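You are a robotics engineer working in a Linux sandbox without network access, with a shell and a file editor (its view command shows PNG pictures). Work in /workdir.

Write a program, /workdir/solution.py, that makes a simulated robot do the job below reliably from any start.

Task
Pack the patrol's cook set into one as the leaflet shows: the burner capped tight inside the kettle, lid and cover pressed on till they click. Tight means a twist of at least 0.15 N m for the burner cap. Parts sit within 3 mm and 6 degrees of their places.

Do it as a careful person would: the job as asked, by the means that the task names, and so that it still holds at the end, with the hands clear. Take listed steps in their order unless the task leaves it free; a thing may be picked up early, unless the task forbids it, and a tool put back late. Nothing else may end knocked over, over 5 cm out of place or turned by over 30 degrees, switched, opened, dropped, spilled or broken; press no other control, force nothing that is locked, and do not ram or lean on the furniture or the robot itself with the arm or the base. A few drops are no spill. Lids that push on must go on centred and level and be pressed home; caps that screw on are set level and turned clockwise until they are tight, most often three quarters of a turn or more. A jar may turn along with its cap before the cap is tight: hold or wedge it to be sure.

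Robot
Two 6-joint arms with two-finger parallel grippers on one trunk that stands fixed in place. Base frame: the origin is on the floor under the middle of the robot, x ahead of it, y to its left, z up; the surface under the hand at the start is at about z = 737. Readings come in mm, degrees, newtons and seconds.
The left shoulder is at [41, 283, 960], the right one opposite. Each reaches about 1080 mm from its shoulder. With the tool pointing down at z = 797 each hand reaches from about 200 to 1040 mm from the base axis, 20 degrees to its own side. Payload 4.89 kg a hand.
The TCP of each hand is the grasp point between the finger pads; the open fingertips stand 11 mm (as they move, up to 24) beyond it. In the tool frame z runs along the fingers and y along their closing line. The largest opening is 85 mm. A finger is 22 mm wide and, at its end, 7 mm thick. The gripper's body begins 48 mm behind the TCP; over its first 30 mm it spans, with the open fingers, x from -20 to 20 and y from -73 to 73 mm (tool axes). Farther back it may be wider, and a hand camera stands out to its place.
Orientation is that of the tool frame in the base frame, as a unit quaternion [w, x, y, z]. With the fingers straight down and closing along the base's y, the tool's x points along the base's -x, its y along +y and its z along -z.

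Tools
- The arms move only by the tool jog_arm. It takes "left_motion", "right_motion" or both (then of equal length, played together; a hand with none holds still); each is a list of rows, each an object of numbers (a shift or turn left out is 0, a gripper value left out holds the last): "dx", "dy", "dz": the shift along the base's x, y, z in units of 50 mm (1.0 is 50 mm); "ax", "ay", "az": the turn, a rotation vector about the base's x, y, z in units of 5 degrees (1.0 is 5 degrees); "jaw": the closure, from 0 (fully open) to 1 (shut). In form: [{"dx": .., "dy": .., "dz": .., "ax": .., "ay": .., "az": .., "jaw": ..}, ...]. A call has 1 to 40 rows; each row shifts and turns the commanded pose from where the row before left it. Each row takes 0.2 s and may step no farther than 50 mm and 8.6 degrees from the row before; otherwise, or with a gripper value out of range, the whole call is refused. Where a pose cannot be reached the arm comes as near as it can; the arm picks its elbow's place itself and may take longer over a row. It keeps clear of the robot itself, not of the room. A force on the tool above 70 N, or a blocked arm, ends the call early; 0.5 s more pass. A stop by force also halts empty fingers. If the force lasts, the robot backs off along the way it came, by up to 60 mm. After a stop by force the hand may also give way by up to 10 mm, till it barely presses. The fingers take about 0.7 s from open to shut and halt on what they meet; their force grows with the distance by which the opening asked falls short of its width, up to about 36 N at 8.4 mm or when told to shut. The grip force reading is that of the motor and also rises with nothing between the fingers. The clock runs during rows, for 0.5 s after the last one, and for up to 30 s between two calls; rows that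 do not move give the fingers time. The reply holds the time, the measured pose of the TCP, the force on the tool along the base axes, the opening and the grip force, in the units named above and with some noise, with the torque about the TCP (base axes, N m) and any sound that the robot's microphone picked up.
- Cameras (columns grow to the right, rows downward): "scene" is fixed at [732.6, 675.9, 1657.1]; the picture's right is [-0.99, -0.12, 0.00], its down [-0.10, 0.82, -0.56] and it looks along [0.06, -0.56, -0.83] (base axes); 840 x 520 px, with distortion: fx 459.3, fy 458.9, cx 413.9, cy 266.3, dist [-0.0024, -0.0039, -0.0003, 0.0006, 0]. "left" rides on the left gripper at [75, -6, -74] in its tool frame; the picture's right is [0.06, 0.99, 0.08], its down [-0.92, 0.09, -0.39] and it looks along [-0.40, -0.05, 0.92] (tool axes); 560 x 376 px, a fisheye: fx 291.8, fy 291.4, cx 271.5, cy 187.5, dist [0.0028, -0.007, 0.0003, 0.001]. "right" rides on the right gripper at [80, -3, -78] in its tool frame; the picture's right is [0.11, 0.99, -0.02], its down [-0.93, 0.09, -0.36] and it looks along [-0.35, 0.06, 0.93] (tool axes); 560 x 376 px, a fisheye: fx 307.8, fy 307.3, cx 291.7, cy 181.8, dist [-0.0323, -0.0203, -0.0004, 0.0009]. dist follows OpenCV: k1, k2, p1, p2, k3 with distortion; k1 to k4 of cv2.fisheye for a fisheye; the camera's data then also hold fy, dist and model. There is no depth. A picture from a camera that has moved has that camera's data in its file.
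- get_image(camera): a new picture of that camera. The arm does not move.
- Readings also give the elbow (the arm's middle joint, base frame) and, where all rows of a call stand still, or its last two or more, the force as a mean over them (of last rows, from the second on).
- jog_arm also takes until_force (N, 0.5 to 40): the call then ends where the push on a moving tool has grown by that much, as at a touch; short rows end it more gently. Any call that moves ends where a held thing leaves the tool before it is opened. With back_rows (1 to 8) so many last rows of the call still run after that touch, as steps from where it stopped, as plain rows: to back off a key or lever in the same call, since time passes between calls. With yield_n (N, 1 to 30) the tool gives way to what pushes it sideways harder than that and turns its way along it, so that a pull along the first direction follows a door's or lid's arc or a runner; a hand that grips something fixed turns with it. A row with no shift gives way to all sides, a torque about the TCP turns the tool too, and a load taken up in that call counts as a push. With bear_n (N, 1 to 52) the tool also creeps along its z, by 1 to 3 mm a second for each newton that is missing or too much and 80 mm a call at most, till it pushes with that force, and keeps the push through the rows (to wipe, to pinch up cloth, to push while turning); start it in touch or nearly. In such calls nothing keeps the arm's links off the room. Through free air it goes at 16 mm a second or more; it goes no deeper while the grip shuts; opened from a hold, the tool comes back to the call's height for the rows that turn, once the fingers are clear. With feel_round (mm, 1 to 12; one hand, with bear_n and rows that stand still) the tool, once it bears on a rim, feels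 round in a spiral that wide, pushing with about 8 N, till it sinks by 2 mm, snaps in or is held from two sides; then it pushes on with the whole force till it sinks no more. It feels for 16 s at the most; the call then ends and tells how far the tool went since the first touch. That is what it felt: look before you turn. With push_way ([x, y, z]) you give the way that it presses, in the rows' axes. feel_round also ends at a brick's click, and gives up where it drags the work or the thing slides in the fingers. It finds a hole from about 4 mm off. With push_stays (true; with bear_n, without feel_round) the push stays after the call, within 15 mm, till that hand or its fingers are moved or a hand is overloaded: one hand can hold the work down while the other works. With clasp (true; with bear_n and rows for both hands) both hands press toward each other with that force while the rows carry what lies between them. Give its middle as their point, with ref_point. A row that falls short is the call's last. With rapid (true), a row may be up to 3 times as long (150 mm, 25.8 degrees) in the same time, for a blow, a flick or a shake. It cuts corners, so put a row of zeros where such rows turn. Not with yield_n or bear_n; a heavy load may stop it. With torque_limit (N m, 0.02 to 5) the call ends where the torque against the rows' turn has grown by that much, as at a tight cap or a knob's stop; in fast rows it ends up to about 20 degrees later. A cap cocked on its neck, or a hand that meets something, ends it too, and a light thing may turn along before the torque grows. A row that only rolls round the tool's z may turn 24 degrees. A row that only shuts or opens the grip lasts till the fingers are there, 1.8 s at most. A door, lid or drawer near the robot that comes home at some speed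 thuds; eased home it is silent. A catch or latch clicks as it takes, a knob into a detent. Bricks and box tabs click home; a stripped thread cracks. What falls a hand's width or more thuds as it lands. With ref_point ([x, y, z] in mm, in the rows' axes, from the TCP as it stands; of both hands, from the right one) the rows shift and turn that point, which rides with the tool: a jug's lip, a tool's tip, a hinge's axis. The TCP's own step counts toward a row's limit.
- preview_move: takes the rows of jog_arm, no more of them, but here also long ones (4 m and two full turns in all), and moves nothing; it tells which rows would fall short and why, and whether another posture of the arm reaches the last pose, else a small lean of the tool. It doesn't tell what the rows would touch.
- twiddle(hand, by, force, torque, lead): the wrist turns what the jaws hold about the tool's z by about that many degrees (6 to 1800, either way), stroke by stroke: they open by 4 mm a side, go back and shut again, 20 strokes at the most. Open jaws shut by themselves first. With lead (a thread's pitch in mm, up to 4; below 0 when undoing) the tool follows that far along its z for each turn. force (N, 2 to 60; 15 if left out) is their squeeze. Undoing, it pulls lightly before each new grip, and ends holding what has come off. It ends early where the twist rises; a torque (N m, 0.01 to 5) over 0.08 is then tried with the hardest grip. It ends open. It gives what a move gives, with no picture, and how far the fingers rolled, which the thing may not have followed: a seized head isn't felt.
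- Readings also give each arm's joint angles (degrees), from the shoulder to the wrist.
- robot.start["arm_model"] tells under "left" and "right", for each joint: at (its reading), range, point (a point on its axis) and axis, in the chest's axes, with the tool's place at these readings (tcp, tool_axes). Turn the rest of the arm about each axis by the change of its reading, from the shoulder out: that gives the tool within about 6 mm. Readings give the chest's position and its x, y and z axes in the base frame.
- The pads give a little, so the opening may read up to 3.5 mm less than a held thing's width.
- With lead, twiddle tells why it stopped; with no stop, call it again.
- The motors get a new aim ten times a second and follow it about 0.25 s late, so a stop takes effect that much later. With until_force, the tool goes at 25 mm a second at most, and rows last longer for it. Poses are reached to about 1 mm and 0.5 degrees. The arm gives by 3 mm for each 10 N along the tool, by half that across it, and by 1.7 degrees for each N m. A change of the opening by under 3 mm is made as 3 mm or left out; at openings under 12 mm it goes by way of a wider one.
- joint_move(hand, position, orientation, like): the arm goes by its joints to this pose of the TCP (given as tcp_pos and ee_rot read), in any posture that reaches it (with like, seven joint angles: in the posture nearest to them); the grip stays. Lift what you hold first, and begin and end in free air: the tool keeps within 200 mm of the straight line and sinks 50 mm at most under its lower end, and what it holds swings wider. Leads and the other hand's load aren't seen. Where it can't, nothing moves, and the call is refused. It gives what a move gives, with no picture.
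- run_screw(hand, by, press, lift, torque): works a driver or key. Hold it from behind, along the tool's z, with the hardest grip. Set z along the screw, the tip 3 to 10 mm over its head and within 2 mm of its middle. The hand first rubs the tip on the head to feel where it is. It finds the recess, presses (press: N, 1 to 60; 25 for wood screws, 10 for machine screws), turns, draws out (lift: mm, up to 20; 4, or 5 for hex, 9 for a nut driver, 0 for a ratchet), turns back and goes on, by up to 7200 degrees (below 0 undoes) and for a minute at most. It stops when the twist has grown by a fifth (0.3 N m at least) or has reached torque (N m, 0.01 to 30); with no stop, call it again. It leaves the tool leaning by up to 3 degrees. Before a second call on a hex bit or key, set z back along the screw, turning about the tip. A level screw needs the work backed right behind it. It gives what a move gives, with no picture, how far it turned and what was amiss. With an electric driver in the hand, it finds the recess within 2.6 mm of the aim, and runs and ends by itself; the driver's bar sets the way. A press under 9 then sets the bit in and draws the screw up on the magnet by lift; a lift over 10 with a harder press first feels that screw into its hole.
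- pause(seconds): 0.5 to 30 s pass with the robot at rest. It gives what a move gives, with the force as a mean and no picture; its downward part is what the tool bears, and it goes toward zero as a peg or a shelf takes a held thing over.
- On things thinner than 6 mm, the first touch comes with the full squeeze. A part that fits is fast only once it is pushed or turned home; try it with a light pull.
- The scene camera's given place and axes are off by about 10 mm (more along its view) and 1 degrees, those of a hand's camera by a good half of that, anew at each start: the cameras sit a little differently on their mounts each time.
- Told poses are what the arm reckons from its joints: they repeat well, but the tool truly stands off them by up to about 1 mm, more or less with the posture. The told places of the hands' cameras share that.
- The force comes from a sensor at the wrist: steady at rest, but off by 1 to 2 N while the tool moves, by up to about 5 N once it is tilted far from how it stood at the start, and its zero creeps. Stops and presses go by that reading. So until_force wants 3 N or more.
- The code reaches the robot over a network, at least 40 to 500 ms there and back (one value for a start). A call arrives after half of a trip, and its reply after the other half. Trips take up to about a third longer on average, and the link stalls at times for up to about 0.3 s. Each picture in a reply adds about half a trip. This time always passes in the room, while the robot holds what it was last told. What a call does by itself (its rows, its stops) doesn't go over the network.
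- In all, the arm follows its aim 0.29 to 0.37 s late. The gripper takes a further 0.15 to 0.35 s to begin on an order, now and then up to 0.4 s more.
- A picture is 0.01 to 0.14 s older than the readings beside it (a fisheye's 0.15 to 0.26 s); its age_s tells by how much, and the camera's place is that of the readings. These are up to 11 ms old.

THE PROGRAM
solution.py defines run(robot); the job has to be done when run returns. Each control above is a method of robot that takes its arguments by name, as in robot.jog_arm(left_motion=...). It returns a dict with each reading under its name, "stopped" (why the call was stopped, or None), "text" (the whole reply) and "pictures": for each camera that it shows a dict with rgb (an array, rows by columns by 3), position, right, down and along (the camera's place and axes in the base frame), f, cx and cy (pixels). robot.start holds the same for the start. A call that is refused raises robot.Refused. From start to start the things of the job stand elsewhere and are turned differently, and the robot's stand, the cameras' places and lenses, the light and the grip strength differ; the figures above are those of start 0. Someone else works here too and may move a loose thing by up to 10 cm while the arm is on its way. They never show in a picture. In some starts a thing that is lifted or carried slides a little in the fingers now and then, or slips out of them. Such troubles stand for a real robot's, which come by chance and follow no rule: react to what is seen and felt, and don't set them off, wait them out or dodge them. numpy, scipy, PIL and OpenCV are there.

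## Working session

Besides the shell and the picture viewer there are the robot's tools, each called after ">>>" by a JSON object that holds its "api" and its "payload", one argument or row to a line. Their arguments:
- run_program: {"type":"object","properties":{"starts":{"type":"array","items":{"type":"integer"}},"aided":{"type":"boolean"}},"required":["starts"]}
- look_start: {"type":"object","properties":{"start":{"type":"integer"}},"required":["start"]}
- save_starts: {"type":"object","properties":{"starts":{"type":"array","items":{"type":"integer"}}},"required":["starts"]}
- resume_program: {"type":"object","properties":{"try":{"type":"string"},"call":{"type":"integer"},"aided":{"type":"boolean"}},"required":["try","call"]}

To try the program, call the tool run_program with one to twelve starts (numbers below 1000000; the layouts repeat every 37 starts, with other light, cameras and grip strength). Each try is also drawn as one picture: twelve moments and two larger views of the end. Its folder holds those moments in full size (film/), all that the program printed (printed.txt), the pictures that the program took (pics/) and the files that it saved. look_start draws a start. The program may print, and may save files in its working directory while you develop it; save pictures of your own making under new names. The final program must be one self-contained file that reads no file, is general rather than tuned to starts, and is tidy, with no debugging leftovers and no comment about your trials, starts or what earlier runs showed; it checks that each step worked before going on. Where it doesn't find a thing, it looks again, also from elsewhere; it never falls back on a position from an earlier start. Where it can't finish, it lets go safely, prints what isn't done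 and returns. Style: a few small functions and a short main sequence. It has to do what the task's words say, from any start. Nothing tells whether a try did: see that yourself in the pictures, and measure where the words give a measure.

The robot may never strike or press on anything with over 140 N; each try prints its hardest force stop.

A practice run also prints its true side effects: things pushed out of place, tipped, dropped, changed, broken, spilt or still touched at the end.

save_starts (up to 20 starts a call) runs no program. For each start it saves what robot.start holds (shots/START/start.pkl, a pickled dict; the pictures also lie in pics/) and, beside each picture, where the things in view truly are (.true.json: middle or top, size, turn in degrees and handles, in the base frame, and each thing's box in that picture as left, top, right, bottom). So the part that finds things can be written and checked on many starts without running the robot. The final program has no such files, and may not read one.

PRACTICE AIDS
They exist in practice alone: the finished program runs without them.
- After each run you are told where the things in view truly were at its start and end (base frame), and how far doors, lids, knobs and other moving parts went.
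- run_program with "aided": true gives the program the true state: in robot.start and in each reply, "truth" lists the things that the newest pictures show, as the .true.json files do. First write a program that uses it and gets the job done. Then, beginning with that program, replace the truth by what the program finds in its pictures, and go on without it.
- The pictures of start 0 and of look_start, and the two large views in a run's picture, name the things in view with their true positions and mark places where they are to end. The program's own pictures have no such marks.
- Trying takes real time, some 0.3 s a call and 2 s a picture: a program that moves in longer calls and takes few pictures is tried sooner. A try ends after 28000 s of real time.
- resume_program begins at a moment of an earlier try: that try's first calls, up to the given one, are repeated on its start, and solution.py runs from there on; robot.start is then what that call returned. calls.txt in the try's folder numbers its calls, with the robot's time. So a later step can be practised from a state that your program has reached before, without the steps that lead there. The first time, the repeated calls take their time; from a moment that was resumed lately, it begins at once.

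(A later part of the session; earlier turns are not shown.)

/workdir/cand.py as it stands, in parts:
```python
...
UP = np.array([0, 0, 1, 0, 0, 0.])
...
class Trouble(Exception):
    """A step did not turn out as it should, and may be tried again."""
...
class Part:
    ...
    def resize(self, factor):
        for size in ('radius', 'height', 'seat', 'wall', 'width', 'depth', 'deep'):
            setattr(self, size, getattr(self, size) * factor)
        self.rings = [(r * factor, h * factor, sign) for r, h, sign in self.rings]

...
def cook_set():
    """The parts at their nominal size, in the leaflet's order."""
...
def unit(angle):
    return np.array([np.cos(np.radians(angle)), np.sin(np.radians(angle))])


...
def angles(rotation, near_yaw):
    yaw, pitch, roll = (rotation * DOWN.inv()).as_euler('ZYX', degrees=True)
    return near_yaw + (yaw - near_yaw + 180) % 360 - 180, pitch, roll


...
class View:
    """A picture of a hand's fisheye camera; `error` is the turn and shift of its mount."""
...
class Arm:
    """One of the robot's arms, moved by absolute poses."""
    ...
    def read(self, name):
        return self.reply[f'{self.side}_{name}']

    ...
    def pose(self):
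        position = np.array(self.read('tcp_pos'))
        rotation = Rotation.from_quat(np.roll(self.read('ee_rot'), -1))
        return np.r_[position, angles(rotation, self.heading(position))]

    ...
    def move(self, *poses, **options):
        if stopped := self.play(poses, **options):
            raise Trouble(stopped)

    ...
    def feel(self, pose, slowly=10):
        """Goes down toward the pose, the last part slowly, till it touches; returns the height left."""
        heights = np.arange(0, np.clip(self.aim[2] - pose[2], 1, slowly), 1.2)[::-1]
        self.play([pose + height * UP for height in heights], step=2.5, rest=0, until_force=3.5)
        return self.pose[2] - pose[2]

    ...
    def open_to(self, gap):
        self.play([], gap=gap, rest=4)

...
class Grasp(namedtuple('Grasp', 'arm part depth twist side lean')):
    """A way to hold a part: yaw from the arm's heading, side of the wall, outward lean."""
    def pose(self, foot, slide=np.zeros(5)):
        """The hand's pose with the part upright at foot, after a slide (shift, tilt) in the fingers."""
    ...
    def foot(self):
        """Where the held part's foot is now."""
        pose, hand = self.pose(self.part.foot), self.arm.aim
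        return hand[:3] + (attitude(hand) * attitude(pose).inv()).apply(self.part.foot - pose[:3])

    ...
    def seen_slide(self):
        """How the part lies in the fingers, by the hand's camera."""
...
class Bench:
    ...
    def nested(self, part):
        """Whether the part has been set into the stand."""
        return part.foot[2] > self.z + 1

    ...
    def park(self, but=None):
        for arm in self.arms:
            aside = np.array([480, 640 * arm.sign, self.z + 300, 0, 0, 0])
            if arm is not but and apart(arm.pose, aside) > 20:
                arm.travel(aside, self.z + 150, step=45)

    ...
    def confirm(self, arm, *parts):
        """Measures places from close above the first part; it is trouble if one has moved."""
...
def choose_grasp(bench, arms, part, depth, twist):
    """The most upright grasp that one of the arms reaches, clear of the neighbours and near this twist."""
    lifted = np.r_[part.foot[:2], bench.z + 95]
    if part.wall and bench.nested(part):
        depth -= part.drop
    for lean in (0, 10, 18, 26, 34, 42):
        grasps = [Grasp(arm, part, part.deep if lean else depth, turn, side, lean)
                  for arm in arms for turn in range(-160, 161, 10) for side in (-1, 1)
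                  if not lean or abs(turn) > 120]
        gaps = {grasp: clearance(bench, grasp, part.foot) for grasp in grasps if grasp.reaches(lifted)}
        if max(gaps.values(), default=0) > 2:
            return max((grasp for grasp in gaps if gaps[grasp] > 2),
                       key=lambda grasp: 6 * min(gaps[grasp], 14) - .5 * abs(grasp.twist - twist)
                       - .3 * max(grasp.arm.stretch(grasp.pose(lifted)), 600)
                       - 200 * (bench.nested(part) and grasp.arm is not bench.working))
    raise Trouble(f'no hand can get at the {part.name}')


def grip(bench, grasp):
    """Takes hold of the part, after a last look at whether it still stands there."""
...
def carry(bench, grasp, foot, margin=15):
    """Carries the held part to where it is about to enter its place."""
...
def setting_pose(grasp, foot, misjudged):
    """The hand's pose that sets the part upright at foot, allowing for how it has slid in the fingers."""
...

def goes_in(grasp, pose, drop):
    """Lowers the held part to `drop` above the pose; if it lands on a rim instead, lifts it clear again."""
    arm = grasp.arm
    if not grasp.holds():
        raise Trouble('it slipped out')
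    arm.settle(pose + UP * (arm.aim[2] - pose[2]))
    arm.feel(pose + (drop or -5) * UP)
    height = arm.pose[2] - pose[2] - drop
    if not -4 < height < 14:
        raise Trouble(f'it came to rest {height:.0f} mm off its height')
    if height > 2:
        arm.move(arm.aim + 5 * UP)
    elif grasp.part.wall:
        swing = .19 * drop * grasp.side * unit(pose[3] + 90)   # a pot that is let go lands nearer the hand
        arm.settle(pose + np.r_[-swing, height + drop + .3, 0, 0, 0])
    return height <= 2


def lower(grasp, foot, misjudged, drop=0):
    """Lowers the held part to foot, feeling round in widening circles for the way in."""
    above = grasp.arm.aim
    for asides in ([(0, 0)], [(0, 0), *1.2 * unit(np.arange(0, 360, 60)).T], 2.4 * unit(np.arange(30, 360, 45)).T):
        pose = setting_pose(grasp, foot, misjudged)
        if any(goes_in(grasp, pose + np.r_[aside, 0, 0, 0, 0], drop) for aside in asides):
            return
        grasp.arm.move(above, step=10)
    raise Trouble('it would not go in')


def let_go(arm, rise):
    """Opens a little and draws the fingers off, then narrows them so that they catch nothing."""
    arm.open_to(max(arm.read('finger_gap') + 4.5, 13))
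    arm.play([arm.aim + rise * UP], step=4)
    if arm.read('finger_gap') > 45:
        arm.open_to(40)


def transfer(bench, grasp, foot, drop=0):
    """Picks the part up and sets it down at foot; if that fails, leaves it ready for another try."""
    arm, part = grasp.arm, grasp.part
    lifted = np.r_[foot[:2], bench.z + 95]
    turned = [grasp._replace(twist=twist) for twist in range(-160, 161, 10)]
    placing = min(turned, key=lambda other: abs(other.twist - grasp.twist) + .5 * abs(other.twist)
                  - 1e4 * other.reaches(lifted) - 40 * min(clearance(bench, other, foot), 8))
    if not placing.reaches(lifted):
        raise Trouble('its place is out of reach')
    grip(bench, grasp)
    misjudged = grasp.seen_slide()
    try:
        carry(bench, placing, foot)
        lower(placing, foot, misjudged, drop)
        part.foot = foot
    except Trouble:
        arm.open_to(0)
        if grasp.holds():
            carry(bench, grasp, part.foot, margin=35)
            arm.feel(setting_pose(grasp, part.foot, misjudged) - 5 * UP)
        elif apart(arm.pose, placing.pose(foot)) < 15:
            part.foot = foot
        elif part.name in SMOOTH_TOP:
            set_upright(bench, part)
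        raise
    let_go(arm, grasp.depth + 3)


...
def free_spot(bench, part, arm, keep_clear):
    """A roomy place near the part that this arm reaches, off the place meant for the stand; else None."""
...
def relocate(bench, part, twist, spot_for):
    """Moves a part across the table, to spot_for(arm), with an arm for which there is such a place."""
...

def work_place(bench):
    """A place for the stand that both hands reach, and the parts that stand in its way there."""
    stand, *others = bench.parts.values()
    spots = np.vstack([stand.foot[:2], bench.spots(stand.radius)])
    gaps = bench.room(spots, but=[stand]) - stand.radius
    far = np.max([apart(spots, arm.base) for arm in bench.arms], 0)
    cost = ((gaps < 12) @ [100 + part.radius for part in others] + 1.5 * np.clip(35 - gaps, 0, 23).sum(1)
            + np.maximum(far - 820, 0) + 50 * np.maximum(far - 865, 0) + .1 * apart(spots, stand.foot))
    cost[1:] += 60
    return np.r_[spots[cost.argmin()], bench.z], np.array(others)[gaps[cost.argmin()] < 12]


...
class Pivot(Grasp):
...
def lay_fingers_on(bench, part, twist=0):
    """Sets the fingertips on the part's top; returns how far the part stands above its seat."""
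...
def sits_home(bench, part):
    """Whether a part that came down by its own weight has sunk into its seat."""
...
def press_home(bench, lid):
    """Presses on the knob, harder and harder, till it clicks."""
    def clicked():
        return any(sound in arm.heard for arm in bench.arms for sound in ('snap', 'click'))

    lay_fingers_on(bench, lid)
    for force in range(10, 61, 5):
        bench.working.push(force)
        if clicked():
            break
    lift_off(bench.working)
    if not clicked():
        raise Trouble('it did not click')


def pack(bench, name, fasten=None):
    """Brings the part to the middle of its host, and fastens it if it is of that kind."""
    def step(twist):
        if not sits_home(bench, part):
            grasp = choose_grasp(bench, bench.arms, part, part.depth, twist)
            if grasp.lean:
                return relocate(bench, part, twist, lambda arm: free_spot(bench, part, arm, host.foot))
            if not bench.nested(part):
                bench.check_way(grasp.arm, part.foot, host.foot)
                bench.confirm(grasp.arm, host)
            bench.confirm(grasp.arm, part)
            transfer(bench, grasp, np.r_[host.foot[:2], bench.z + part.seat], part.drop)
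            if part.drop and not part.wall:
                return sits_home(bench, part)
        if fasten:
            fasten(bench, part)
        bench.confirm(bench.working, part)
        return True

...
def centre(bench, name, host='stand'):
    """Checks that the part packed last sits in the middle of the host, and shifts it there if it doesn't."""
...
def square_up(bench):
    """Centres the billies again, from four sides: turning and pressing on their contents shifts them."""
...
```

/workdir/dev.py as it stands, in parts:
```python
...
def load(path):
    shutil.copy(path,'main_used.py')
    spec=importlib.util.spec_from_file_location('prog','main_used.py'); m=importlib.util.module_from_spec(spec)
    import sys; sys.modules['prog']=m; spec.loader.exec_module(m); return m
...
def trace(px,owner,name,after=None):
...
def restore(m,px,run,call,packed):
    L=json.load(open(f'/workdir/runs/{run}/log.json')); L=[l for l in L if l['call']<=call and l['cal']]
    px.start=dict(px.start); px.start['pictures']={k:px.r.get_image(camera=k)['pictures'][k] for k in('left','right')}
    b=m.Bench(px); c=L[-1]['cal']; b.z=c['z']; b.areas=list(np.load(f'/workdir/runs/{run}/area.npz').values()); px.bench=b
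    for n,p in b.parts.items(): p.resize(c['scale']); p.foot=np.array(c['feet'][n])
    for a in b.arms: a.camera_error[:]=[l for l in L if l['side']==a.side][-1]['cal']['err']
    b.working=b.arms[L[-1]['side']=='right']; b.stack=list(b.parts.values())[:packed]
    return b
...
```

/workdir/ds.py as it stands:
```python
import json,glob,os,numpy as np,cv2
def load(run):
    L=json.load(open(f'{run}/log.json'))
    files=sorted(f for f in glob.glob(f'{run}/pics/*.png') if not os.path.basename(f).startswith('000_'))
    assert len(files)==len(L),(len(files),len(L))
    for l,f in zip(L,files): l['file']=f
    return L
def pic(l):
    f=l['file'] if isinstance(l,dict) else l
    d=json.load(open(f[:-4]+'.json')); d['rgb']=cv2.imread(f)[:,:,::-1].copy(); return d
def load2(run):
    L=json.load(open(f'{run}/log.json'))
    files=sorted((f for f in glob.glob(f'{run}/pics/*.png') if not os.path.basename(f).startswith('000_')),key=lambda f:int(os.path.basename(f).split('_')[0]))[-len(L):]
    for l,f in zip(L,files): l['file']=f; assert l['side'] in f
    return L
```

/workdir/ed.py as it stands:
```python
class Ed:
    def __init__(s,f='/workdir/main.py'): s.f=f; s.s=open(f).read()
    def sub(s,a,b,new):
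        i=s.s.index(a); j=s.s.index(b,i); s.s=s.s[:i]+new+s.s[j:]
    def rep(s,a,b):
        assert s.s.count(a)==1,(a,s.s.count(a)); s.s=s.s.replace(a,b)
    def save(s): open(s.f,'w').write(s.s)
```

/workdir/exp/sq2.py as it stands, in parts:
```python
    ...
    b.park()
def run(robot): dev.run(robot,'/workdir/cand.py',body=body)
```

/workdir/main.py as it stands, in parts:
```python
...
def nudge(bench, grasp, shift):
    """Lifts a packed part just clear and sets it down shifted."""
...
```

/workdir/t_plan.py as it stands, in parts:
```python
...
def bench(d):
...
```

View /workdir/v/a.png

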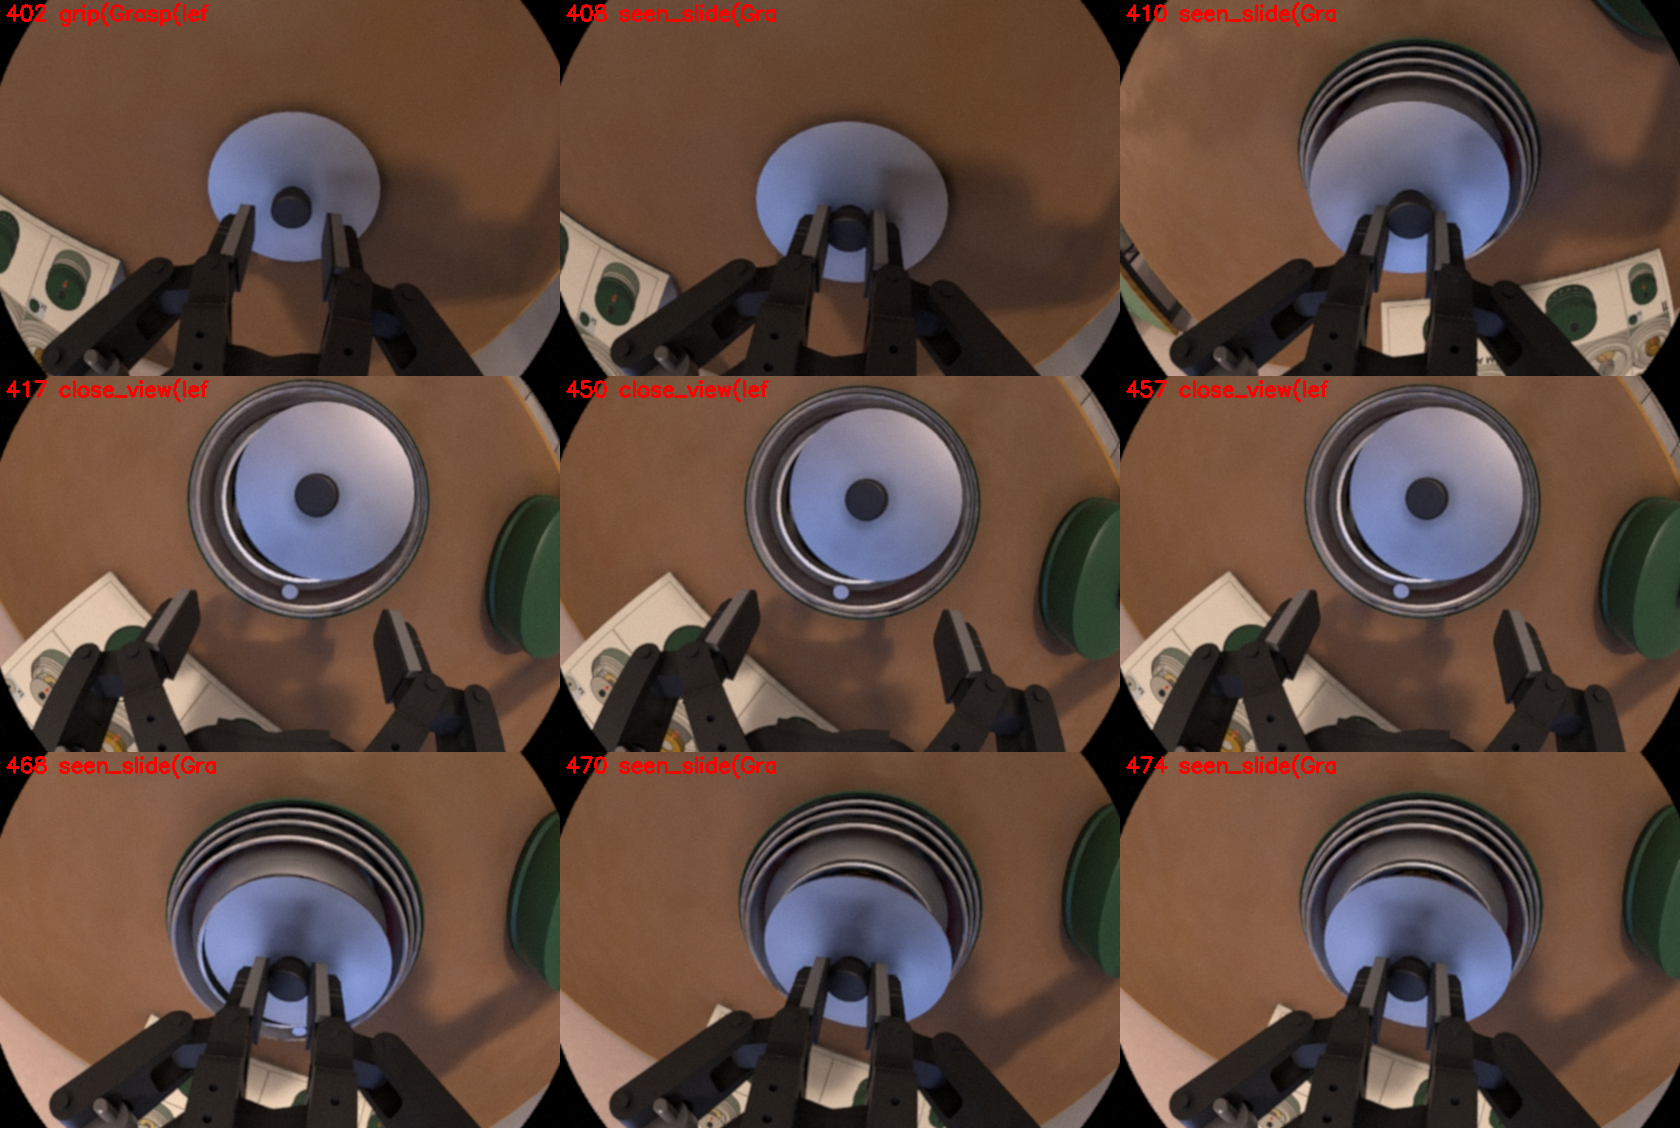

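```bash
cd /workdir && cat > t_slide2.py <<'E'
import sys,re,glob,json,numpy as np,collections, main as m
from scipy.spatial.transform import Rotation as R
from ds import load2,pic
np.set_printoptions(precision=1,suppress=True,linewidth=200)
class A:
    heading=m.Arm.heading
    def look(s): return s.v
E=collections.defaultdict(list)
for d in sorted(sum((glob.glob(f'runs/{a}*') for a in sys.argv[1:]),[])):
    try: L=load2(d)
    except Exception as e: continue
    first=False
    for l in L:
        if not l['ctx'] or not l['ctx'][-1].startswith('seen_slide') or not l['truth']: continue
        g=re.search(r'Grasp\((\w+),<([a-z ]+) (\[.*?\])>,([\d.]+),(-?\d+),(-?\d+),(\d+)',l['ctx'][-1])
        p={q.name:q for q in m.cook_set()}[g[2]]; p.resize(l['cal']['scale']); p.foot=np.array(eval(g[3]))
        if p.foot[2]>l['cal']['z']+1: continue
        after=any('lower' in c for c in l['ctx'])
        if not after and 'transfer' not in l['ctx'][-2]: continue
        if after and not first: continue
        a=A(); a.sign=1 if g[1]=='left' else -1; a.base=np.array([60,420*a.sign,960.]); a.v=m.View(pic(l),np.array(l['cal']['err']))
        rot=R.from_quat(np.roll(l['rot'],-1)); a.pose=np.r_[l['tcp'],m.angles(rot,a.heading(np.array(l['tcp'])))]
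        s=m.Grasp(a,p,float(g[4]),int(g[5]),int(g[6]),int(g[7])).seen_slide()
        t=l['truth'][g[2]]; rel=rot.inv().apply(np.array(t['centre'])-l['tcp'])
        if not after: s0,rel0,first=s,rel,True; continue
        first=False
        ds,dr=s-s0,rel-rel0; n=np.linalg.norm(ds*[1,1,1,p.radius/57,p.radius/57])
        real=np.abs(dr).max()>1.9 or t['tilt']>2
        if not real: E[g[2]].append(np.r_[ds,n])
        if n>2.2 or real: print(d[5:],g[2].ljust(12),'lean',g[7],'seen',ds,'%.1f'%n,'true',dr,t['tilt'],'' if g[2] in l['seen'] else '?','REAL' if real else '')
for k,v in E.items(): print(k.ljust(12),len(v),'mean',np.mean(v,0),'sd',np.std(v,0),'max n %.1f'%np.max(v,0)[-1])
E
python3 t_slide2.py 018 019 021 024 025 026 027 030 056; grep -H "sits_home False" -B1 runs/0[2-5]*/trace.txt | grep -c "lift_off"; grep -H "sits_home False" -B1 runs/0[2-5]*/trace.txt | grep "lift_off" | cut -d/ -f2 | uniq -c
```

```text
019_start119 stand        lean 0 seen [ 0.  -0.2  0.   1.7  0.2] 2.4 true [-0.   0.1  2.5] 2  REAL
019_start119 large billy  lean 0 seen [ 0.   0.  -0.  -3.   0.1] 3.9 true [0.  1.5 3.8] 3  REAL
019_start119 small billy  lean 0 seen [0.1 0.1 0.1 2.  0.1] 2.3 true [ 0.1 -0.9  1.8] 2  
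021_start119 stand        lean 0 seen [ 0.1 -0.1  0.1  1.6  0.3] 2.3 true [ 0.8 -0.3  2.8] 2  REAL
021_start119 large billy  lean 0 seen [-0.2  0.1  0.3 -3.3  0.6] 4.4 true [0.2 2.2 3.9] 4  REAL
021_start119 small billy  lean 0 seen [ 0.2 -0.2  0.1  2.8 -0.1] 3.1 true [ 0.2 -1.3  2.1] 2  REAL
021_start119 lid          lean 0 seen [ 0.3 -0.2 -0.1  2.4 -0.2] 2.0 true [ 0.6 -0.7  0.2] 3  REAL
021_start122 large billy  lean 0 seen [ 0.  -0.1 -0.5  3.4  0.4] 4.5 true [ 0.5 -1.1  3.7] 4  REAL
021_start122 medium billy lean 0 seen [-0.5 -0.1  0.   3.7  0.3] 4.4 true [-0.7 -1.   5. ] 4  REAL
021_start123 kettle       lean 0 seen [-0.6 -0.8  2.2  2.1 -0.3] 3.4 true [-1.  -1.6  4.8] 2  REAL
024_start125 large billy  lean 0 seen [-0.  -0.1  0.7  2.3  0.4] 3.4 true [ 0.4 -0.9  2.6] 2  REAL
024_start125 medium billy lean 0 seen [ 0.2  0.1  0.1  3.3 -0. ] 4.2 true [-0.6 -1.2  3.4] 3  REAL
024_start127 large billy  lean 0 seen [ 0.6  0.1 -0.2  0.5 -2.8] 4.0 true [  0.2 -11.1  23.7] 18  REAL
024_start128 large billy  lean 0 seen [-0.1 -0.2  0.1  3.8 -0.4] 5.2 true [ 0.1 -1.6  4.3] 4  REAL
024_start128 medium billy lean 0 seen [-0.2  0.3 -0.1 -2.7 -0.1] 3.5 true [0.4 1.8 2.9] 3  REAL
024_start129 flame ring   lean 0 seen [ 0.  -0.1  2.8 -0.2  0.2] 2.8 true [-0.5  0.4  3.2] 0  REAL
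024_start130 large billy  lean 0 seen [ 0.3  0.2  2.7 -0.1 -1.5] 3.4 true [ -0.5 -15.5  30.3] 23  REAL
024_start130 large billy  lean 0 seen [ 0.1  0.2  2.4  2.2 -0.1] 3.8 true [ -1.  -12.7  26.3] 20  REAL
025_start127 large billy  lean 0 seen [-0.3 -0.2 -0.6  1.4  0.1] 2.1 true [ 0.2 -0.5  2.5] 1  REAL
025_start127 medium billy lean 0 seen [-0.2 -0.   1.3  1.4  0.1] 2.2 true [0.8 0.1 2.9] 2  REAL
025_start130 medium billy lean 0 seen [-0.3 -0.2 -2.7 -1.9  0.9] 3.8 true [ 0.1 -0.   1.1] 1  
025_start132 small billy  lean 0 seen [0.  0.  0.3 0.5 0.1] 0.6 true [ 1. -0.  2.] 1  REAL
025_start133 large billy  lean 0 seen [-0.1 -0.5  0.2  1.6 -0.4] 2.2 true [ 0.5 -0.2  2.1] 2  REAL
026_start134 stand        lean 0 seen [ 0.3  0.1  0.5  1.4 -0.3] 2.2 true [ 0.1 -0.8  2.3] 1  REAL
026_start135 kettle       lean 0 seen [-0.3 -0.3  1.3  0.4  2.4] 2.9 true [0.7 0.2 1.7] 2  
026_start135 lid          lean 0 seen [ 0.2 -0.1 -0.8  4.   0. ] 3.4 true [ 0.9  0.1 -1. ] 4  REAL
026_start138 stand        lean 0 seen [-0.2  0.1  0.2  1.5  0.2] 2.1 true [-0.6 -0.1  2.4] 1  REAL
027_start143 large billy  lean 0 seen [ 0.1 -0.1  0.2  1.  -0.2] 1.4 true [-0.1 -0.4  2.1] 1  REAL
027_start144 large billy  lean 0 seen [ 0.2 -0.4  5.6  1.6 -0. ] 5.9 true [0.4 0.  7.2] 2  REAL
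027_start144 small billy  lean 0 seen [ 0.  -0.1  5.   1.2 -0.1] 5.2 true [ 0.3 -0.4  6.4] 1  REAL
027_start147 lid          lean 0 seen [-0.4 -0.2 -1.   4.1 -0.2] 3.5 true [-1.1  0.4 -0.7] 5  REAL
030_start120 burner       lean 0 seen [ 0.2 -0.2 -2.2 -0.5  1. ] 2.3 true [-0.2 -0.6  0.7] 0  
030_start141 burner       lean 0 seen [ 0.1  0.6  3.  -0.6  1.3] 3.1 true [-0.1  0.3  4.3] 0  REAL
030_start149 stand        lean 0 seen [ 0.5 -0.   2.1 -0.6 -0.4] 2.3 true [-0.4  0.1  0.6] 0  
056_start201 large billy  lean 0 seen [ 0.3 -0.2  0.4  0.7 -0. ] 1.1 true [-0.2 -0.8  2. ] 0  REAL
056_start201 kettle       lean 0 seen [-0.3  0.3  5.7 -1.   0.1] 5.8 true [0.  0.6 6.3] 1  REAL
056_start201 lid          lean 0 seen [-0.4  0.2  8.9  0.4 -0.8] 8.9 true [ 8.9  0.3 -0.8] 5  REAL
056_start203 large billy  lean 0 seen [-0.2 -0.4  5.5  1.8 -0.1] 6.0 true [-0.2 -0.6  8.4] 1  REAL
056_start203 cover        lean 18 seen [-0.3 -0.2  3.4  0.3 -2.7] 5.3 true [-1.4 -0.3  4.4] 1  REAL
056_start206 small billy  lean 0 seen [ 0.3  0.2  0.4  0.8 -0.2] 1.1 true [0.6 0.2 2.1] 0  REAL
simmer ring  54 mean [ 0.   0.  -0.1 -0.1 -0.1  0.4] sd [0.1 0.2 0.3 0.2 0.4 0.2] max n 1.8
stand        35 mean [ 0.1  0.   0.1  0.  -0.1  1.1] sd [0.2 0.1 0.6 0.6 0.3 0.4] max n 2.3
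large billy  65 mean [ 0.  -0.   0.   0.1  0.   0.8] sd [0.2 0.2 0.4 0.5 0.1 0.4] max n 1.9
medium billy 49 mean [ 0.  -0.  -0.1  0.2  0.   0.7] sd [0.2 0.2 0.5 0.5 0.2 0.5] max n 3.8
small billy  46 mean [-0.  -0.  -0.1  0.3 -0.   0.6] sd [0.2 0.2 0.3 0.4 0.1 0.4] max n 2.3
kettle       47 mean [ 0.1 -0.1  0.   0.1  0.   0.5] sd [0.2 0.2 0.4 0.3 0.4 0.4] max n 2.9
burner       56 mean [ 0.1  0.  -0.4 -0.1  0.1  0.7] sd [0.1 0.3 0.6 0.5 0.7 0.5] max n 2.3
flame ring   53 mean [-0.  -0.  -0.  -0.  -0.   0.3] sd [0.  0.2 0.2 0.1 0.2 0.2] max n 0.7
cap          51 mean [ 0.   0.  -0.3  0.1  0.3  0.6] sd [0.1 0.2 0.4 0.3 0.9 0.3] max n 1.4
lid          50 mean [ 0.   0.  -0.  -0.1  0.   0.4] sd [0.2 0.2 0.3 0.3 0.1 0.3] max n 1.7
cover        53 mean [ 0.   0.  -0.  -0.  -0.   0.5] sd [0.2 0.2 0.3 0.2 0.2 0.2] max n 1.4
9
      9 056_start201
```

```bash
cd /workdir && python3 - <<'E'
import re,glob,numpy as np,collections
H=collections.defaultdict(list)
for f in sorted(glob.glob('runs/02[4-9]*/trace.txt')+glob.glob('runs/03*/trace.txt')+glob.glob('runs/056*/trace.txt')):
    for n,h in re.findall(r'> press_home\(<(\w+) .*?< lay_fingers_on (\S+)',open(f).read(),re.S): H[n].append(float(h))
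for n,h in H.items(): print(n,len(h),np.sort(h)[[0,1,len(h)//2,-3,-2,-1]])
from ed import Ed
e=Ed('/workdir/cand.py')
e.rep('''    if part.wall and bench.nested(part):
        depth -= part.drop
''','''    if bench.nested(part):
        depth = part.depth - (part.drop if part.wall else 0)
''')
e.rep('''def lower(grasp, foot, misjudged, drop=0):
    """Lowers the held part to foot, feeling round in widening circles for the way in."""
    above = grasp.arm.aim
''','''def set_down(grasp, foot, misjudged):
    """Lowers the held part at foot till it touches, however it hangs in the fingers."""
    grasp.arm.feel(setting_pose(grasp, foot, misjudged) - 12 * UP, slowly=17)


def insert(grasp, foot, misjudged):
    """Lowers the held part into its place at foot, feeling round in widening circles for the way in."""
    if not grasp.part.wall and abs(grasp.seen_slide() - misjudged)[2] > 2.5:
        raise Trouble('it has slid in the fingers')   # the camera cannot tell whether sideways or down
    above = grasp.arm.aim
''')
e.rep("goes_in(grasp, pose + np.r_[aside, 0, 0, 0, 0], drop)","goes_in(grasp, pose + np.r_[aside, 0, 0, 0, 0])")
e.rep('''def goes_in(grasp, pose, drop):
    """Lowers the held part to `drop` above the pose; if it lands on a rim instead, lifts it clear again."""
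    arm = grasp.arm
''','''def goes_in(grasp, pose):
    """Lowers the held part to its drop above the pose; if it lands on a rim instead, lifts it clear again."""
    arm, drop = grasp.arm, grasp.part.drop
''')
e.rep("def transfer(bench, grasp, foot, drop=0):","def transfer(bench, grasp, foot):")
e.rep('''        lower(placing, foot, misjudged, drop)
''','''        lower = insert if foot[2] > bench.z else set_down
        lower(placing, foot, misjudged)
''')
e.rep("            arm.feel(setting_pose(grasp, part.foot, misjudged) - 5 * UP)\n","            set_down(grasp, part.foot, misjudged)\n")
e.rep("bench.z + part.seat], part.drop)","bench.z + part.seat])")
e.rep('''            if grasp.lean:
                return relocate''','''            if grasp.lean or (bench.nested(part) and not part.wall):   # too far off, or cocked on its seat
                return relocate''')
e.rep('''    lay_fingers_on(bench, lid)
    for force''','''    if lay_fingers_on(bench, lid) > 3:
        raise Trouble('it lies cocked')
    for force''')
e.save()
E
python3 -c "import cand"; sed -n '/^def pack/,/^def centre/p' cand.py
cat > exp/sl.py <<'E'
import sys,json
sys.path.insert(0,'/workdir')
import dev, numpy as np
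def body(m,px):
    b=dev.restore(m,px,'056_start201',392,9); lid=b.parts['lid']; k=b.parts['kettle']
    b.confirm(b.working,k)
    for off in ([-9,3],[6,8]):
        g=m.choose_grasp(b,b.arms,lid,lid.depth,0); b.confirm(g.arm,lid); m.grip(b,g); mis=g.seen_slide()
        foot=np.r_[k.foot[:2]+off,b.z+lid.seat]; m.carry(b,g,foot); m.set_down(g,foot,mis); m.let_go(g.arm,14); lid.foot=foot-np.r_[off,0]
        if off==[-9,3]:
            try: m.press_home(b,lid)
            except m.Trouble as t: print('SETUP',t); m.let_go(b.working,22)
            print('home',m.sits_home(b,lid),px.T['lid']['tilt'])
            m.relocate(b,lid,0,lambda arm: m.free_spot(b,lid,arm,k.foot)); b.confirm(b.working,k)
    m.pack(b,'lid',m.press_home); m.square_up(b); m.centre(b,'lid')
    real=m.Grasp.seen_slide; n=[0]; grip=m.grip
    def off_grip(bench,grasp):
        grip(bench,grasp)
    def slid(g):
        n[0]+=1; r=real(g)
        if n[0]==1:
            a=g.arm; a.open_to(g.part.width+8); a.move(a.aim+np.r_[-8*m.unit(a.aim[3]),0,0,0,0]); a.open_to(0)
        return r
    m.Grasp.seen_slide=slid
    m.pack(b,'cover',m.press_home); b.park()
def run(robot): dev.run(robot,'/workdir/cand.py',body=body)
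E
cp exp/sl.py solution.py; grep -n "#38[0-9] \|#39[0-5] " runs/056_start201/trace.txt | sed 's/  */ /g' | cut -c1-140
```

```text
lid 38 [-1.13 -0.76  0.37  0.67  1.07  4.76]
cover 37 [-0.37 -0.36  0.13  0.42  0.47  0.57]
def pack(bench, name, fasten=None):
    """Brings the part to the middle of its host, and fastens it if it is of that kind."""
    def step(twist):
        if not sits_home(bench, part):
            grasp = choose_grasp(bench, bench.arms, part, part.depth, twist)
            if grasp.lean or (bench.nested(part) and not part.wall):   # too far off, or cocked on its seat
                return relocate(bench, part, twist, lambda arm: free_spot(bench, part, arm, host.foot))
            if not bench.nested(part):
                bench.check_way(grasp.arm, part.foot, host.foot)
                bench.confirm(grasp.arm, host)
            bench.confirm(grasp.arm, part)
            transfer(bench, grasp, np.r_[host.foot[:2], bench.z + part.seat])
            if part.drop and not part.wall:
                return sits_home(bench, part)
        if fasten:
            fasten(bench, part)
        bench.confirm(bench.working, part)
        return True

    part = bench.parts[name]
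    host = bench.parts[part.host]
    for arm in bench.arms:
        arm.heard = ''
    persist(bench, part, step)
    bench.stack.append(part)


def centre(bench, name, host='stand'):
1074: #380 770.1s R 13 [58.6, -26.9, 11.0, -1.9, 9.6, -59.9] [85.0] -> [825.4, -27.5, 838.4] F [0.0, 0.2, -0.8] Tz -0.02 gap 84.8 
1075: #381 picture 105 right
1080: #382 773.1s R 11 [-58.4, 26.8, -3.5, 0.3, -10.0, 39.9] [34.1] -> [766.8, -0.9, 834.8] F [0.0, -0.1, -0.4] Tz 0.01 gap 34.4 
1081: #383 776.1s R 16 [0.1, 0.1, -23.0, 0.0, 0.1, 0.0] {'until_force': 3.5} -> [766.6, -1.0, 821.4] F [0.1, -0.6, 0.4] Tz 0.0 gap 34.4 STOP
1084: #384 777.4s R 3 [0.0, 0.0, 0.2, 0.0, 0.0, 0.0] -> [766.5, -0.9, 821.4] F [0.1, -0.4, -0.1] Tz 0.0 gap 34.4 
1085: #385 778.7s R 3 [-0.0, -0.0, -0.1, 0.0, 0.0, 0.0] -> [766.6, -0.9, 821.5] F [0.0, -0.3, 0.1] Tz 0.0 gap 34.4 
1086: #386 780.4s R 5 [0.0, 0.0, 8.0, 0.0, 0.0, 0.0] -> [766.4, -0.9, 829.4] F [0.1, -0.5, -0.9] Tz -0.02 gap 34.4 
1096: #387 783.9s R 14 [37.5, -35.6, 47.8, 2.6, 16.4, -59.9] [85.0] -> [805.4, -37.1, 877.2] F [0.2, 0.3, -1.8] Tz -0.02 gap 85.2 
1097: #388 picture 106 right
1114: #389 788.7s R 20 [-324.7, -603.2, 160.0, -5.7, -16.1, 38.5] -> [480.4, -640.1, 1037.3] F [0.3, -0.3, -0.5] Tz -0.02 gap 85.2 
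1115: #390 792.6s L 16 [160.1, -430.1, 44.8, 0.1, -0.1, 0.0] [85.0] -> [639.7, 210.9, 1082.2] F [-0.3, -0.1, 0.2] Tz 0.0 gap 85.2 
1116: #391 picture 107 left
1124: #392 796.1s L 13 [173.8, -178.1, -202.7, -4.7, 13.6, 38.6] [85.0] -> [812.5, 32.6, 879.3] F [-0.2, 1.0, 0.4] Tz 0.03 gap 85.2 
1125: #393 picture 108 left
1132: #394 800.1s L 16 [101.8, 433.7, -40.9, 3.4, -3.4, 11.0] [85.0] -> [914.9, 465.8, 839.2] F [-0.3, 0.2, 0.8] Tz 0.02 gap 85.2 
1133: #395 picture 109 left
```

>>> {"api": "resume_program", "payload": {
  "try": "056_start201",
  "call": 392,
  "aided": true
}}

```text
start 201: the program ran to its end; ended at 949 s after 92 calls; force stops 0; side effects: none; picture: runs/057_start201/film.png
truly, at the start (base frame, mm): cooker stand middle [765.0, 4.0, 762.0], turned -100.0 degrees; large billy middle [776.0, -236.0, 764.0], turned -5.0 degrees; medium billy middle [584.0, -323.0, 766.0], turned -6.0 degrees; small billy middle [557.0, -125.0, 768.0], turned -152.0 degrees; camp kettle middle [820.0, 266.0, 768.0], turned 55.0 degrees; spirit burner middle [611.0, 559.0, 750.0], turned -156.0 degrees; flame ring middle [681.0, 363.0, 746.0], turned 0.0 degrees; simmer ring middle [614.0, 88.0, 744.0], turned -139.0 degrees; burner cap middle [557.0, 10.0, 747.0], turned -167.0 degrees; camp kettle lid middle [871.0, 420.0, 748.0], turned -96.0 degrees; cooker cover middle [620.0, 246.0, 776.0], turned 174.0 degrees
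truly, at the end (base frame, mm): cooker stand middle [627.0, -90.0, 762.0], turned -109.0 degrees; large billy middle [624.0, -91.0, 768.0], turned 4.0 degrees; medium billy middle [622.0, -93.0, 774.0], turned 12.0 degrees; small billy middle [619.0, -94.0, 780.0], turned -155.0 degrees; camp kettle middle [616.0, -96.0, 784.0], turned 22.0 degrees; camp kettle lid middle [616.0, -96.0, 820.0], turned -132.0 degrees; cooker cover middle [620.0, 246.0, 776.0], turned 174.0 degrees
home True 0
Traceback (most recent call last):
  File "/workdir/dev.py", line 83, in run
    try: (body or (lambda m,px: m.run(px)))(m,px)
         ~~~~~~~~~~~~~~~~~~~~~~~~~~~~~~~~~~^^^^^^
  File "solution.py", line 14, in body
    m.relocate(b,lid,0,lambda arm: m.free_spot(b,lid,arm,k.foot)); b.confirm(b.working,k)
                                                                   ~~~~~~~~~^^^^^^^^^^^^^
  File "/workdir/dev.py", line 51, in g
    try: r=f(*a,**k)
           ~^^^^^^^^
  File "/workdir/runs/057_start201/main_used.py", line 608, in confirm
    raise Trouble(f'the {part.name} was not where it had been')
prog.Trouble: the kettle was not where it had been

END calls 90 pictures 24 time 948 cpu 6
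```

```bash
cd /workdir && cp main.py solution.py; d=$(ls -d runs/057*); grep "PRINT\|TRUE\|< lay_fingers_on\|seen_slide \[\|HEARD\|> relocate\|> set_down\|> insert\|> square_up\|> nudge" $d/trace.txt | sed 's/  */ /g' | cut -c1-170; for r in runs/056*; do echo $r $(grep -c "> push_rims_in" $r/trace.txt) $(grep -c "> nudge(Grasp([a-z]*,<lid" $r/trace.txt) $(grep TRUE $r/trace.txt | tail -2 | head -1 | sed 's/\.0//g' | cut -c1-75); done
```

```text
< seen_slide [-0.04, 0.25, -0.26, 0.15, 0.05] true [871.0, 420.0, 748.0] tilt 0 z [737.0, 760.0]
> set_down(Grasp(left,<lid [871.2, 420.3, 737.2]>,11.41,0,-1,0), [758.26, 4.38, 810.32], [-0.04, 0.25, -0.26, 0.15, 0.05])
 < seen_slide [-0.09, -0.25, -4.45, -3.66, -0.91] true [766.0, 1.0, 842.0] tilt 5 z [826.0, 859.0]
 < lay_fingers_on 0.46 
 #31 852.0s L 3 [-0.2, 0.1, -1.6, 0.0, 0.0, 0.0] -> [767.2, 2.6, 855.8] F [0.6, -0.9, 8.9] Tz 0.02 gap 0.0 HEARD snap
 < lay_fingers_on -0.84 
> relocate(<lid [766.9, 2.0, 809.5]>, 0)
 < seen_slide [0.2, -0.08, -0.32, -0.16, 0.05] true [767.0, 1.0, 820.0] tilt 0 z [809.0, 832.0]
 > set_down(Grasp(left,<lid [766.9, 2.0, 809.5]>,11.41,0,-1,0), [615.0, -95.0, 737.2], [0.2, -0.08, -0.32, -0.16, 0.05])
 < seen_slide [0.13, 0.18, 0.32, 0.03, 0.49] true [617.0, -96.0, 820.0] tilt 0 z [808.0, 832.0]
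runs/056_start189 4 1 TRUE large[0, 0] medium[1, 0] small[1, 0] kettle[1, 0] burner[-1, 0] fla
runs/056_start194 4 0 TRUE large[0, 0] medium[0, 1] small[-1, 1] kettle[-1, 1] burner[-1, 1] f
runs/056_start201 0 0 TRUE large[0, 0] medium[-1, -2] small[0, -2] kettle[1, -2] burner[1, -3]
runs/056_start202 4 1 TRUE large[0, 0] medium[1, 1] small[0, 0] kettle[1, 1] burner[1, 1] flam
runs/056_start203 4 1 TRUE large[0, 0] medium[0, 0] small[0, 0] kettle[0, 0] burner[0, 0] flam
runs/056_start204 4 1 TRUE large[1, 0] medium[1, 0] small[0, 1] kettle[0, 0] burner[-1, -1] fl
runs/056_start205 4 1 TRUE large[0, 0] medium[0, 0] small[0, 0] kettle[-1, 0] burner[-1, 0] fl
runs/056_start206 4 0 TRUE large[0, 1] medium[0, 1] small[0, 0] kettle[1, 0] burner[1, 0] flam
```

```bash
cd /workdir && cat > exp/sl.py <<'E'
import sys,json
sys.path.insert(0,'/workdir')
import dev, numpy as np
def body(m,px):
    b=dev.restore(m,px,'056_start201',392,9); lid=b.parts['lid']; k=b.parts['kettle']
    b.confirm(b.working,k)
    for turn,off in enumerate(([-9,3],[6,8])):
        g=m.choose_grasp(b,b.arms,lid,lid.depth,0); b.confirm(g.arm,lid); m.grip(b,g)
        foot=np.r_[k.foot[:2],b.z+lid.seat]; m.carry(b,g,foot); g.seen_slide()
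        shift=np.r_[k.foot[:2]+off-px.T['lid']['centre'][:2],0]
        g.arm.move(g.arm.aim+np.r_[shift,0,0,0]); g.arm.feel(g.pose(foot+shift)-5*m.UP); m.let_go(g.arm,14); lid.foot=foot
        g.arm.look(); print('STAGED tilt',px.T['lid']['tilt'])
        if turn==0:
            try: m.press_home(b,lid); break
            except m.Trouble as t: print('SETUP',t); m.let_go(b.working,22)
            if m.sits_home(b,lid): break
            m.relocate(b,lid,0,lambda arm: m.free_spot(b,lid,arm,k.foot)); b.confirm(b.working,k)
            print('on table',lid.foot,px.T['lid']['centre'],px.T['lid']['tilt'])
    m.pack(b,'lid',m.press_home); m.square_up(b); m.centre(b,'lid')
    real=m.Grasp.seen_slide; n=[0]
    def slid(g):
        n[0]+=1; r=real(g)
        if n[0]==1:
            a=g.arm; a.open_to(g.part.width+8); a.move(a.aim+np.r_[-8*m.unit(a.aim[3]),0,0,0,0]); a.open_to(0)
        return r
    m.Grasp.seen_slide=slid
    m.pack(b,'cover',m.press_home); b.park()
def run(robot): dev.run(robot,'/workdir/cand.py',body=body)
E
cp exp/sl.py solution.py
```

```text
(no output)
```

>>> {"api": "resume_program", "payload": {
  "try": "056_start201",
  "call": 392,
  "aided": true
}}

```text
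start 201: the program ran to its end; ended at 1923 s after 627 calls; force stops 0; side effects: none; picture: runs/058_start201/film.png
truly, at the start (base frame, mm): cooker stand middle [765.0, 4.0, 762.0], turned -100.0 degrees; large billy middle [776.0, -236.0, 764.0], turned -5.0 degrees; medium billy middle [584.0, -323.0, 766.0], turned -6.0 degrees; small billy middle [557.0, -125.0, 768.0], turned -152.0 degrees; camp kettle middle [820.0, 266.0, 768.0], turned 55.0 degrees; spirit burner middle [611.0, 559.0, 750.0], turned -156.0 degrees; flame ring middle [681.0, 363.0, 746.0], turned 0.0 degrees; simmer ring middle [614.0, 88.0, 744.0], turned -139.0 degrees; burner cap middle [557.0, 10.0, 747.0], turned -167.0 degrees; camp kettle lid middle [871.0, 420.0, 748.0], turned -96.0 degrees; cooker cover middle [620.0, 246.0, 776.0], turned 174.0 degrees
truly, at the end (base frame, mm): cooker stand middle [763.0, 5.0, 762.0], turned -100.0 degrees; large billy middle [766.0, 3.0, 768.0], turned 12.0 degrees; medium billy middle [768.0, 1.0, 774.0], turned 20.0 degrees; small billy middle [770.0, 0.0, 780.0], turned -148.0 degrees; cooker cover middle [797.0, -19.0, 812.0], turned 152.0 degrees; cook set leaflet middle [1056.0, 89.0, 861.0], turned -94.0 degrees
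STAGED tilt 13
SETUP it lies cocked
on table [615.  -95.  737.2] [614.0, -95.0, 748.0] 0
STAGED tilt 12
1255s #241 cover: it did not click; trying again
1332s #286 cover: it did not click; trying again
1406s #328 cover: it did not click; trying again
1477s #369 cover: it did not click; trying again
1558s #417 cover: it did not click; trying again
1629s #458 cover: it did not click; trying again
1700s #498 cover: it did not click; trying again
1774s #541 cover: it did not click; trying again
1848s #584 cover: it did not click; trying again
1919s #623 cover: it did not click; trying again
Traceback (most recent call last):
  File "/workdir/dev.py", line 83, in run
    try: (body or (lambda m,px: m.run(px)))(m,px)
         ~~~~~~~~~~~~~~~~~~~~~~~~~~~~~~~~~~^^^^^^
  File "solution.py", line 27, in body
    m.pack(b,'cover',m.press_home); b.park()
    ~~~~~~^^^^^^^^^^^^^^^^^^^^^^^^
  File "/workdir/dev.py", line 51, in g
    try: r=f(*a,**k)
           ~^^^^^^^^
  File "/workdir/runs/058_start201/main_used.py", line 1051, in pack
    persist(bench, part, step)
    ~~~~~~~^^^^^^^^^^^^^^^^^^^
  File "/workdir/dev.py", line 51, in g
    try: r=f(*a,**k)
           ~^^^^^^^^
  File "/workdir/runs/058_start201/main_used.py", line 803, in persist
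    raise Hopeless(f'the {part.name} would not go to its place')
prog.Hopeless: the cover would not go to its place

END calls 625 pictures 60 time 1923 cpu 5
```

```bash
cd /workdir && cp main.py solution.py; d=$(ls -d runs/058*); grep "PRINT\|TRUE\|< lay_fingers_on\|seen_slide \[\|HEARD\|> relocate\|> set_down\|> insert\|> square_up\|> nudge" $d/trace.txt | sed 's/  */ /g' | cut -c1-150
```

```text
< seen_slide [0.15, 0.26, -0.66, 0.03, -0.12] true [767.0, 1.0, 841.0] tilt 0 z [830.0, 853.0]
 < lay_fingers_on 4.16 
 < lay_fingers_on 3.66 
> relocate(<lid [762.1, 2.8, 814.0]>, 0)
 < seen_slide [0.11, -0.1, 0.4, 1.01, 5.38] true [762.0, 2.0, 824.0] tilt 8 z [804.0, 845.0]
 > set_down(Grasp(left,<lid [762.4, 2.3, 814.0]>,11.41,0,-1,0), [615.0, -95.0, 737.2], [0.11, -0.1, 0.4, 1.01, 5.38])
 < seen_slide [0.31, -0.03, 0.65, 1.58, 5.86] true [614.0, -95.0, 789.0] tilt 8 z [768.0, 810.0]
< seen_slide [0.39, -0.03, 1.09, 0.58, 0.35] true [767.0, 1.0, 841.0] tilt 0 z [829.0, 853.0]
 < lay_fingers_on 4.56 
 > relocate(<lid [770.8, 5.2, 814.9]>, 0)
 < seen_slide [-0.05, 0.13, 1.88, -2.38, -1.93] true [772.0, 6.0, 824.0] tilt 12 z [802.0, 846.0]
 > set_down(Grasp(right,<lid [771.0, 5.1, 814.9]>,11.41,0,-1,0), [787.5, -177.5, 737.2], [-0.05, 0.13, 1.88, -2.38, -1.93])
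 < seen_slide [-0.08, 0.2, 2.06, -2.65, -1.69] true [788.0, -177.0, 786.0] tilt 11 z [764.0, 807.0]
 < seen_slide [-0.17, 0.05, 1.06, 0.02, 0.14] true [788.0, -176.0, 748.0] tilt 0 z [737.0, 760.0]
 > insert(Grasp(right,<lid [787.7, -175.5, 737.2]>,11.41,40,-1,0), [767.69, 0.19, 810.32], [-0.17, 0.05, 1.06, 0.02, 0.14])
 < seen_slide [-0.23, 0.06, 0.8, 0.3, 0.23] true [768.0, 1.0, 840.0] tilt 0 z [829.0, 852.0]
 < seen_slide [-0.23, 0.06, 0.79, 0.32, 0.23] true [768.0, 1.0, 840.0] tilt 0 z [829.0, 852.0]
 < lay_fingers_on 0.16 
 #118 1018.1s R 3 [-0.5, -0.2, -3.9, 0.0, 0.0, 0.0] -> [767.2, -0.2, 855.3] F [0.1, -0.5, 5.7] Tz -0.02 gap 0.0 HEARD snap
 TRUE large[0.0, 0.0] medium[-1.0, -2.0] small[0.0, -1.0] kettle[2.0, -3.0] burner[2.0, -3.0] cap[2.0, -4.0] simmer[2.0, -3.0] lid[2.0, -3.0]
> square_up()
 > nudge(Grasp(left,<lid [768.8, 2.2, 810.5]>,11.41,0,-1,0), [-1.54, 1.5])
 TRUE large[0.0, 0.0] medium[-1.0, -1.0] small[0.0, 0.0] kettle[0.0, 0.0] burner[1.0, -3.0] cap[0.0, -1.0] simmer[0.0, -1.0] lid[0.0, 0.0]
 < seen_slide [-0.51, -0.15, -0.15, 0.12, -0.08] true [620.0, 246.0, 776.0] tilt 0 z [737.0, 814.0]
 > insert(Grasp(left,<cover [620.0, 245.7, 737.2]>,19.71,0,-1,0), [767.33, 3.79, 782.31], [-0.51, -0.15, -0.15, 0.12, -0.08])
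 < seen_slide [-0.14, 0.09, 0.5, 0.08, -4.58] true [775.0, 0.0, 886.0] tilt 1 z [846.0, 926.0]
 < seen_slide [-0.13, 0.01, 0.71, 0.11, -4.59] true [775.0, 0.0, 886.0] tilt 1 z [846.0, 926.0]
 < lay_fingers_on 1.72 
 PRINT cover: it did not click; trying again
 < lay_fingers_on 1.62 
 < lay_fingers_on 1.62 
 PRINT cover: it did not click; trying again
 < lay_fingers_on 1.62 
 < lay_fingers_on 1.72 
 PRINT cover: it did not click; trying again
 < lay_fingers_on 1.62 
 < lay_fingers_on 1.52 
 PRINT cover: it did not click; trying again
 < lay_fingers_on 1.22 
 < lay_fingers_on 1.02 
 PRINT cover: it did not click; trying again
 < lay_fingers_on 1.02 
 < lay_fingers_on 1.12 
 PRINT cover: it did not click; trying again
 < lay_fingers_on 0.82 
 < lay_fingers_on 0.82 
 PRINT cover: it did not click; trying again
 < lay_fingers_on 0.82 
 < lay_fingers_on 0.72 
 PRINT cover: it did not click; trying again
 < lay_fingers_on 0.72 
 < lay_fingers_on 0.82 
 PRINT cover: it did not click; trying again
 < lay_fingers_on 0.62 
 < lay_fingers_on -8.48 
 PRINT cover: it did not click; trying again
```

```bash
cd /workdir && python3 - <<'E'
from ed import Ed
e=Ed('/workdir/cand.py')
e.rep('''    if not grasp.part.wall and abs(grasp.seen_slide() - misjudged)[2] > 2.5:
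        raise Trouble('it has slid in the fingers')   # the camera cannot tell whether sideways or down
''','''    along_pads = (grasp.seen_slide() - misjudged) * [1, 0, 1, 0, np.radians(grasp.part.radius)]
    if not grasp.part.wall and np.linalg.norm(along_pads) > 2.5:
        raise Trouble('it has slid in the fingers')   # the camera cannot tell which way
''')
e.rep('''def work_place(bench):''','''def set_aside(bench, part, twist=0):
    """Sets the part down on a free, handy place of the table, where it can be gripped upright."""
    relocate(bench, part, twist, lambda arm: free_spot(bench, part, arm, bench.parts[part.host].foot))


def work_place(bench):''')
e.rep("return relocate(bench, part, twist, lambda arm: free_spot(bench, part, arm, host.foot))","return set_aside(bench, part, twist)")
e.rep('''    if not clicked():
        raise Trouble('it did not click')''','''    if not clicked():
        set_aside(bench, lid)
        raise Trouble('it did not click')''')
e.rep('"""Presses on the knob, harder and harder, till it clicks."""','"""Presses on the knob, harder and harder, till it clicks; else takes it off again."""')
e.save()
E
python3 -c "import cand"; cat > exp/sl.py <<'E'
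import sys,json
sys.path.insert(0,'/workdir')
import dev, numpy as np
C=json.load(open('/workdir/exp/cfg.json'))
def body(m,px):
    real=m.Grasp.seen_slide; todo={k:list(v) for k,v in C['slides'].items()}
    def slid(g):
        r=real(g)
        if sys._getframe(1).f_code.co_name=='transfer' and not any('relocate' in c for c in px.ctx) and todo.get(g.part.name):
            s=todo[g.part.name].pop(0); m.print('STAGED',g.part.name,s)
            a=g.arm; a.open_to(max(g.part.width+8,13)); a.move(a.aim+np.r_[s*m.unit(a.aim[3]),0,0,0,0]); a.open_to(0)
        return r
    m.Grasp.seen_slide=slid
    m.run(px)
def run(robot): dev.run(robot,'/workdir/cand.py',body=body)
E
echo '{"slides":{"medium billy":[5],"burner":[8,-7,-3],"flame ring":[-7,3],"cap":[8,-4,2],"simmer ring":[-8,3],"lid":[-5,2.5],"cover":[-8,5,-2.7]}}' > exp/cfg.json; cp exp/sl.py solution.py
```

```text
(no output)
```

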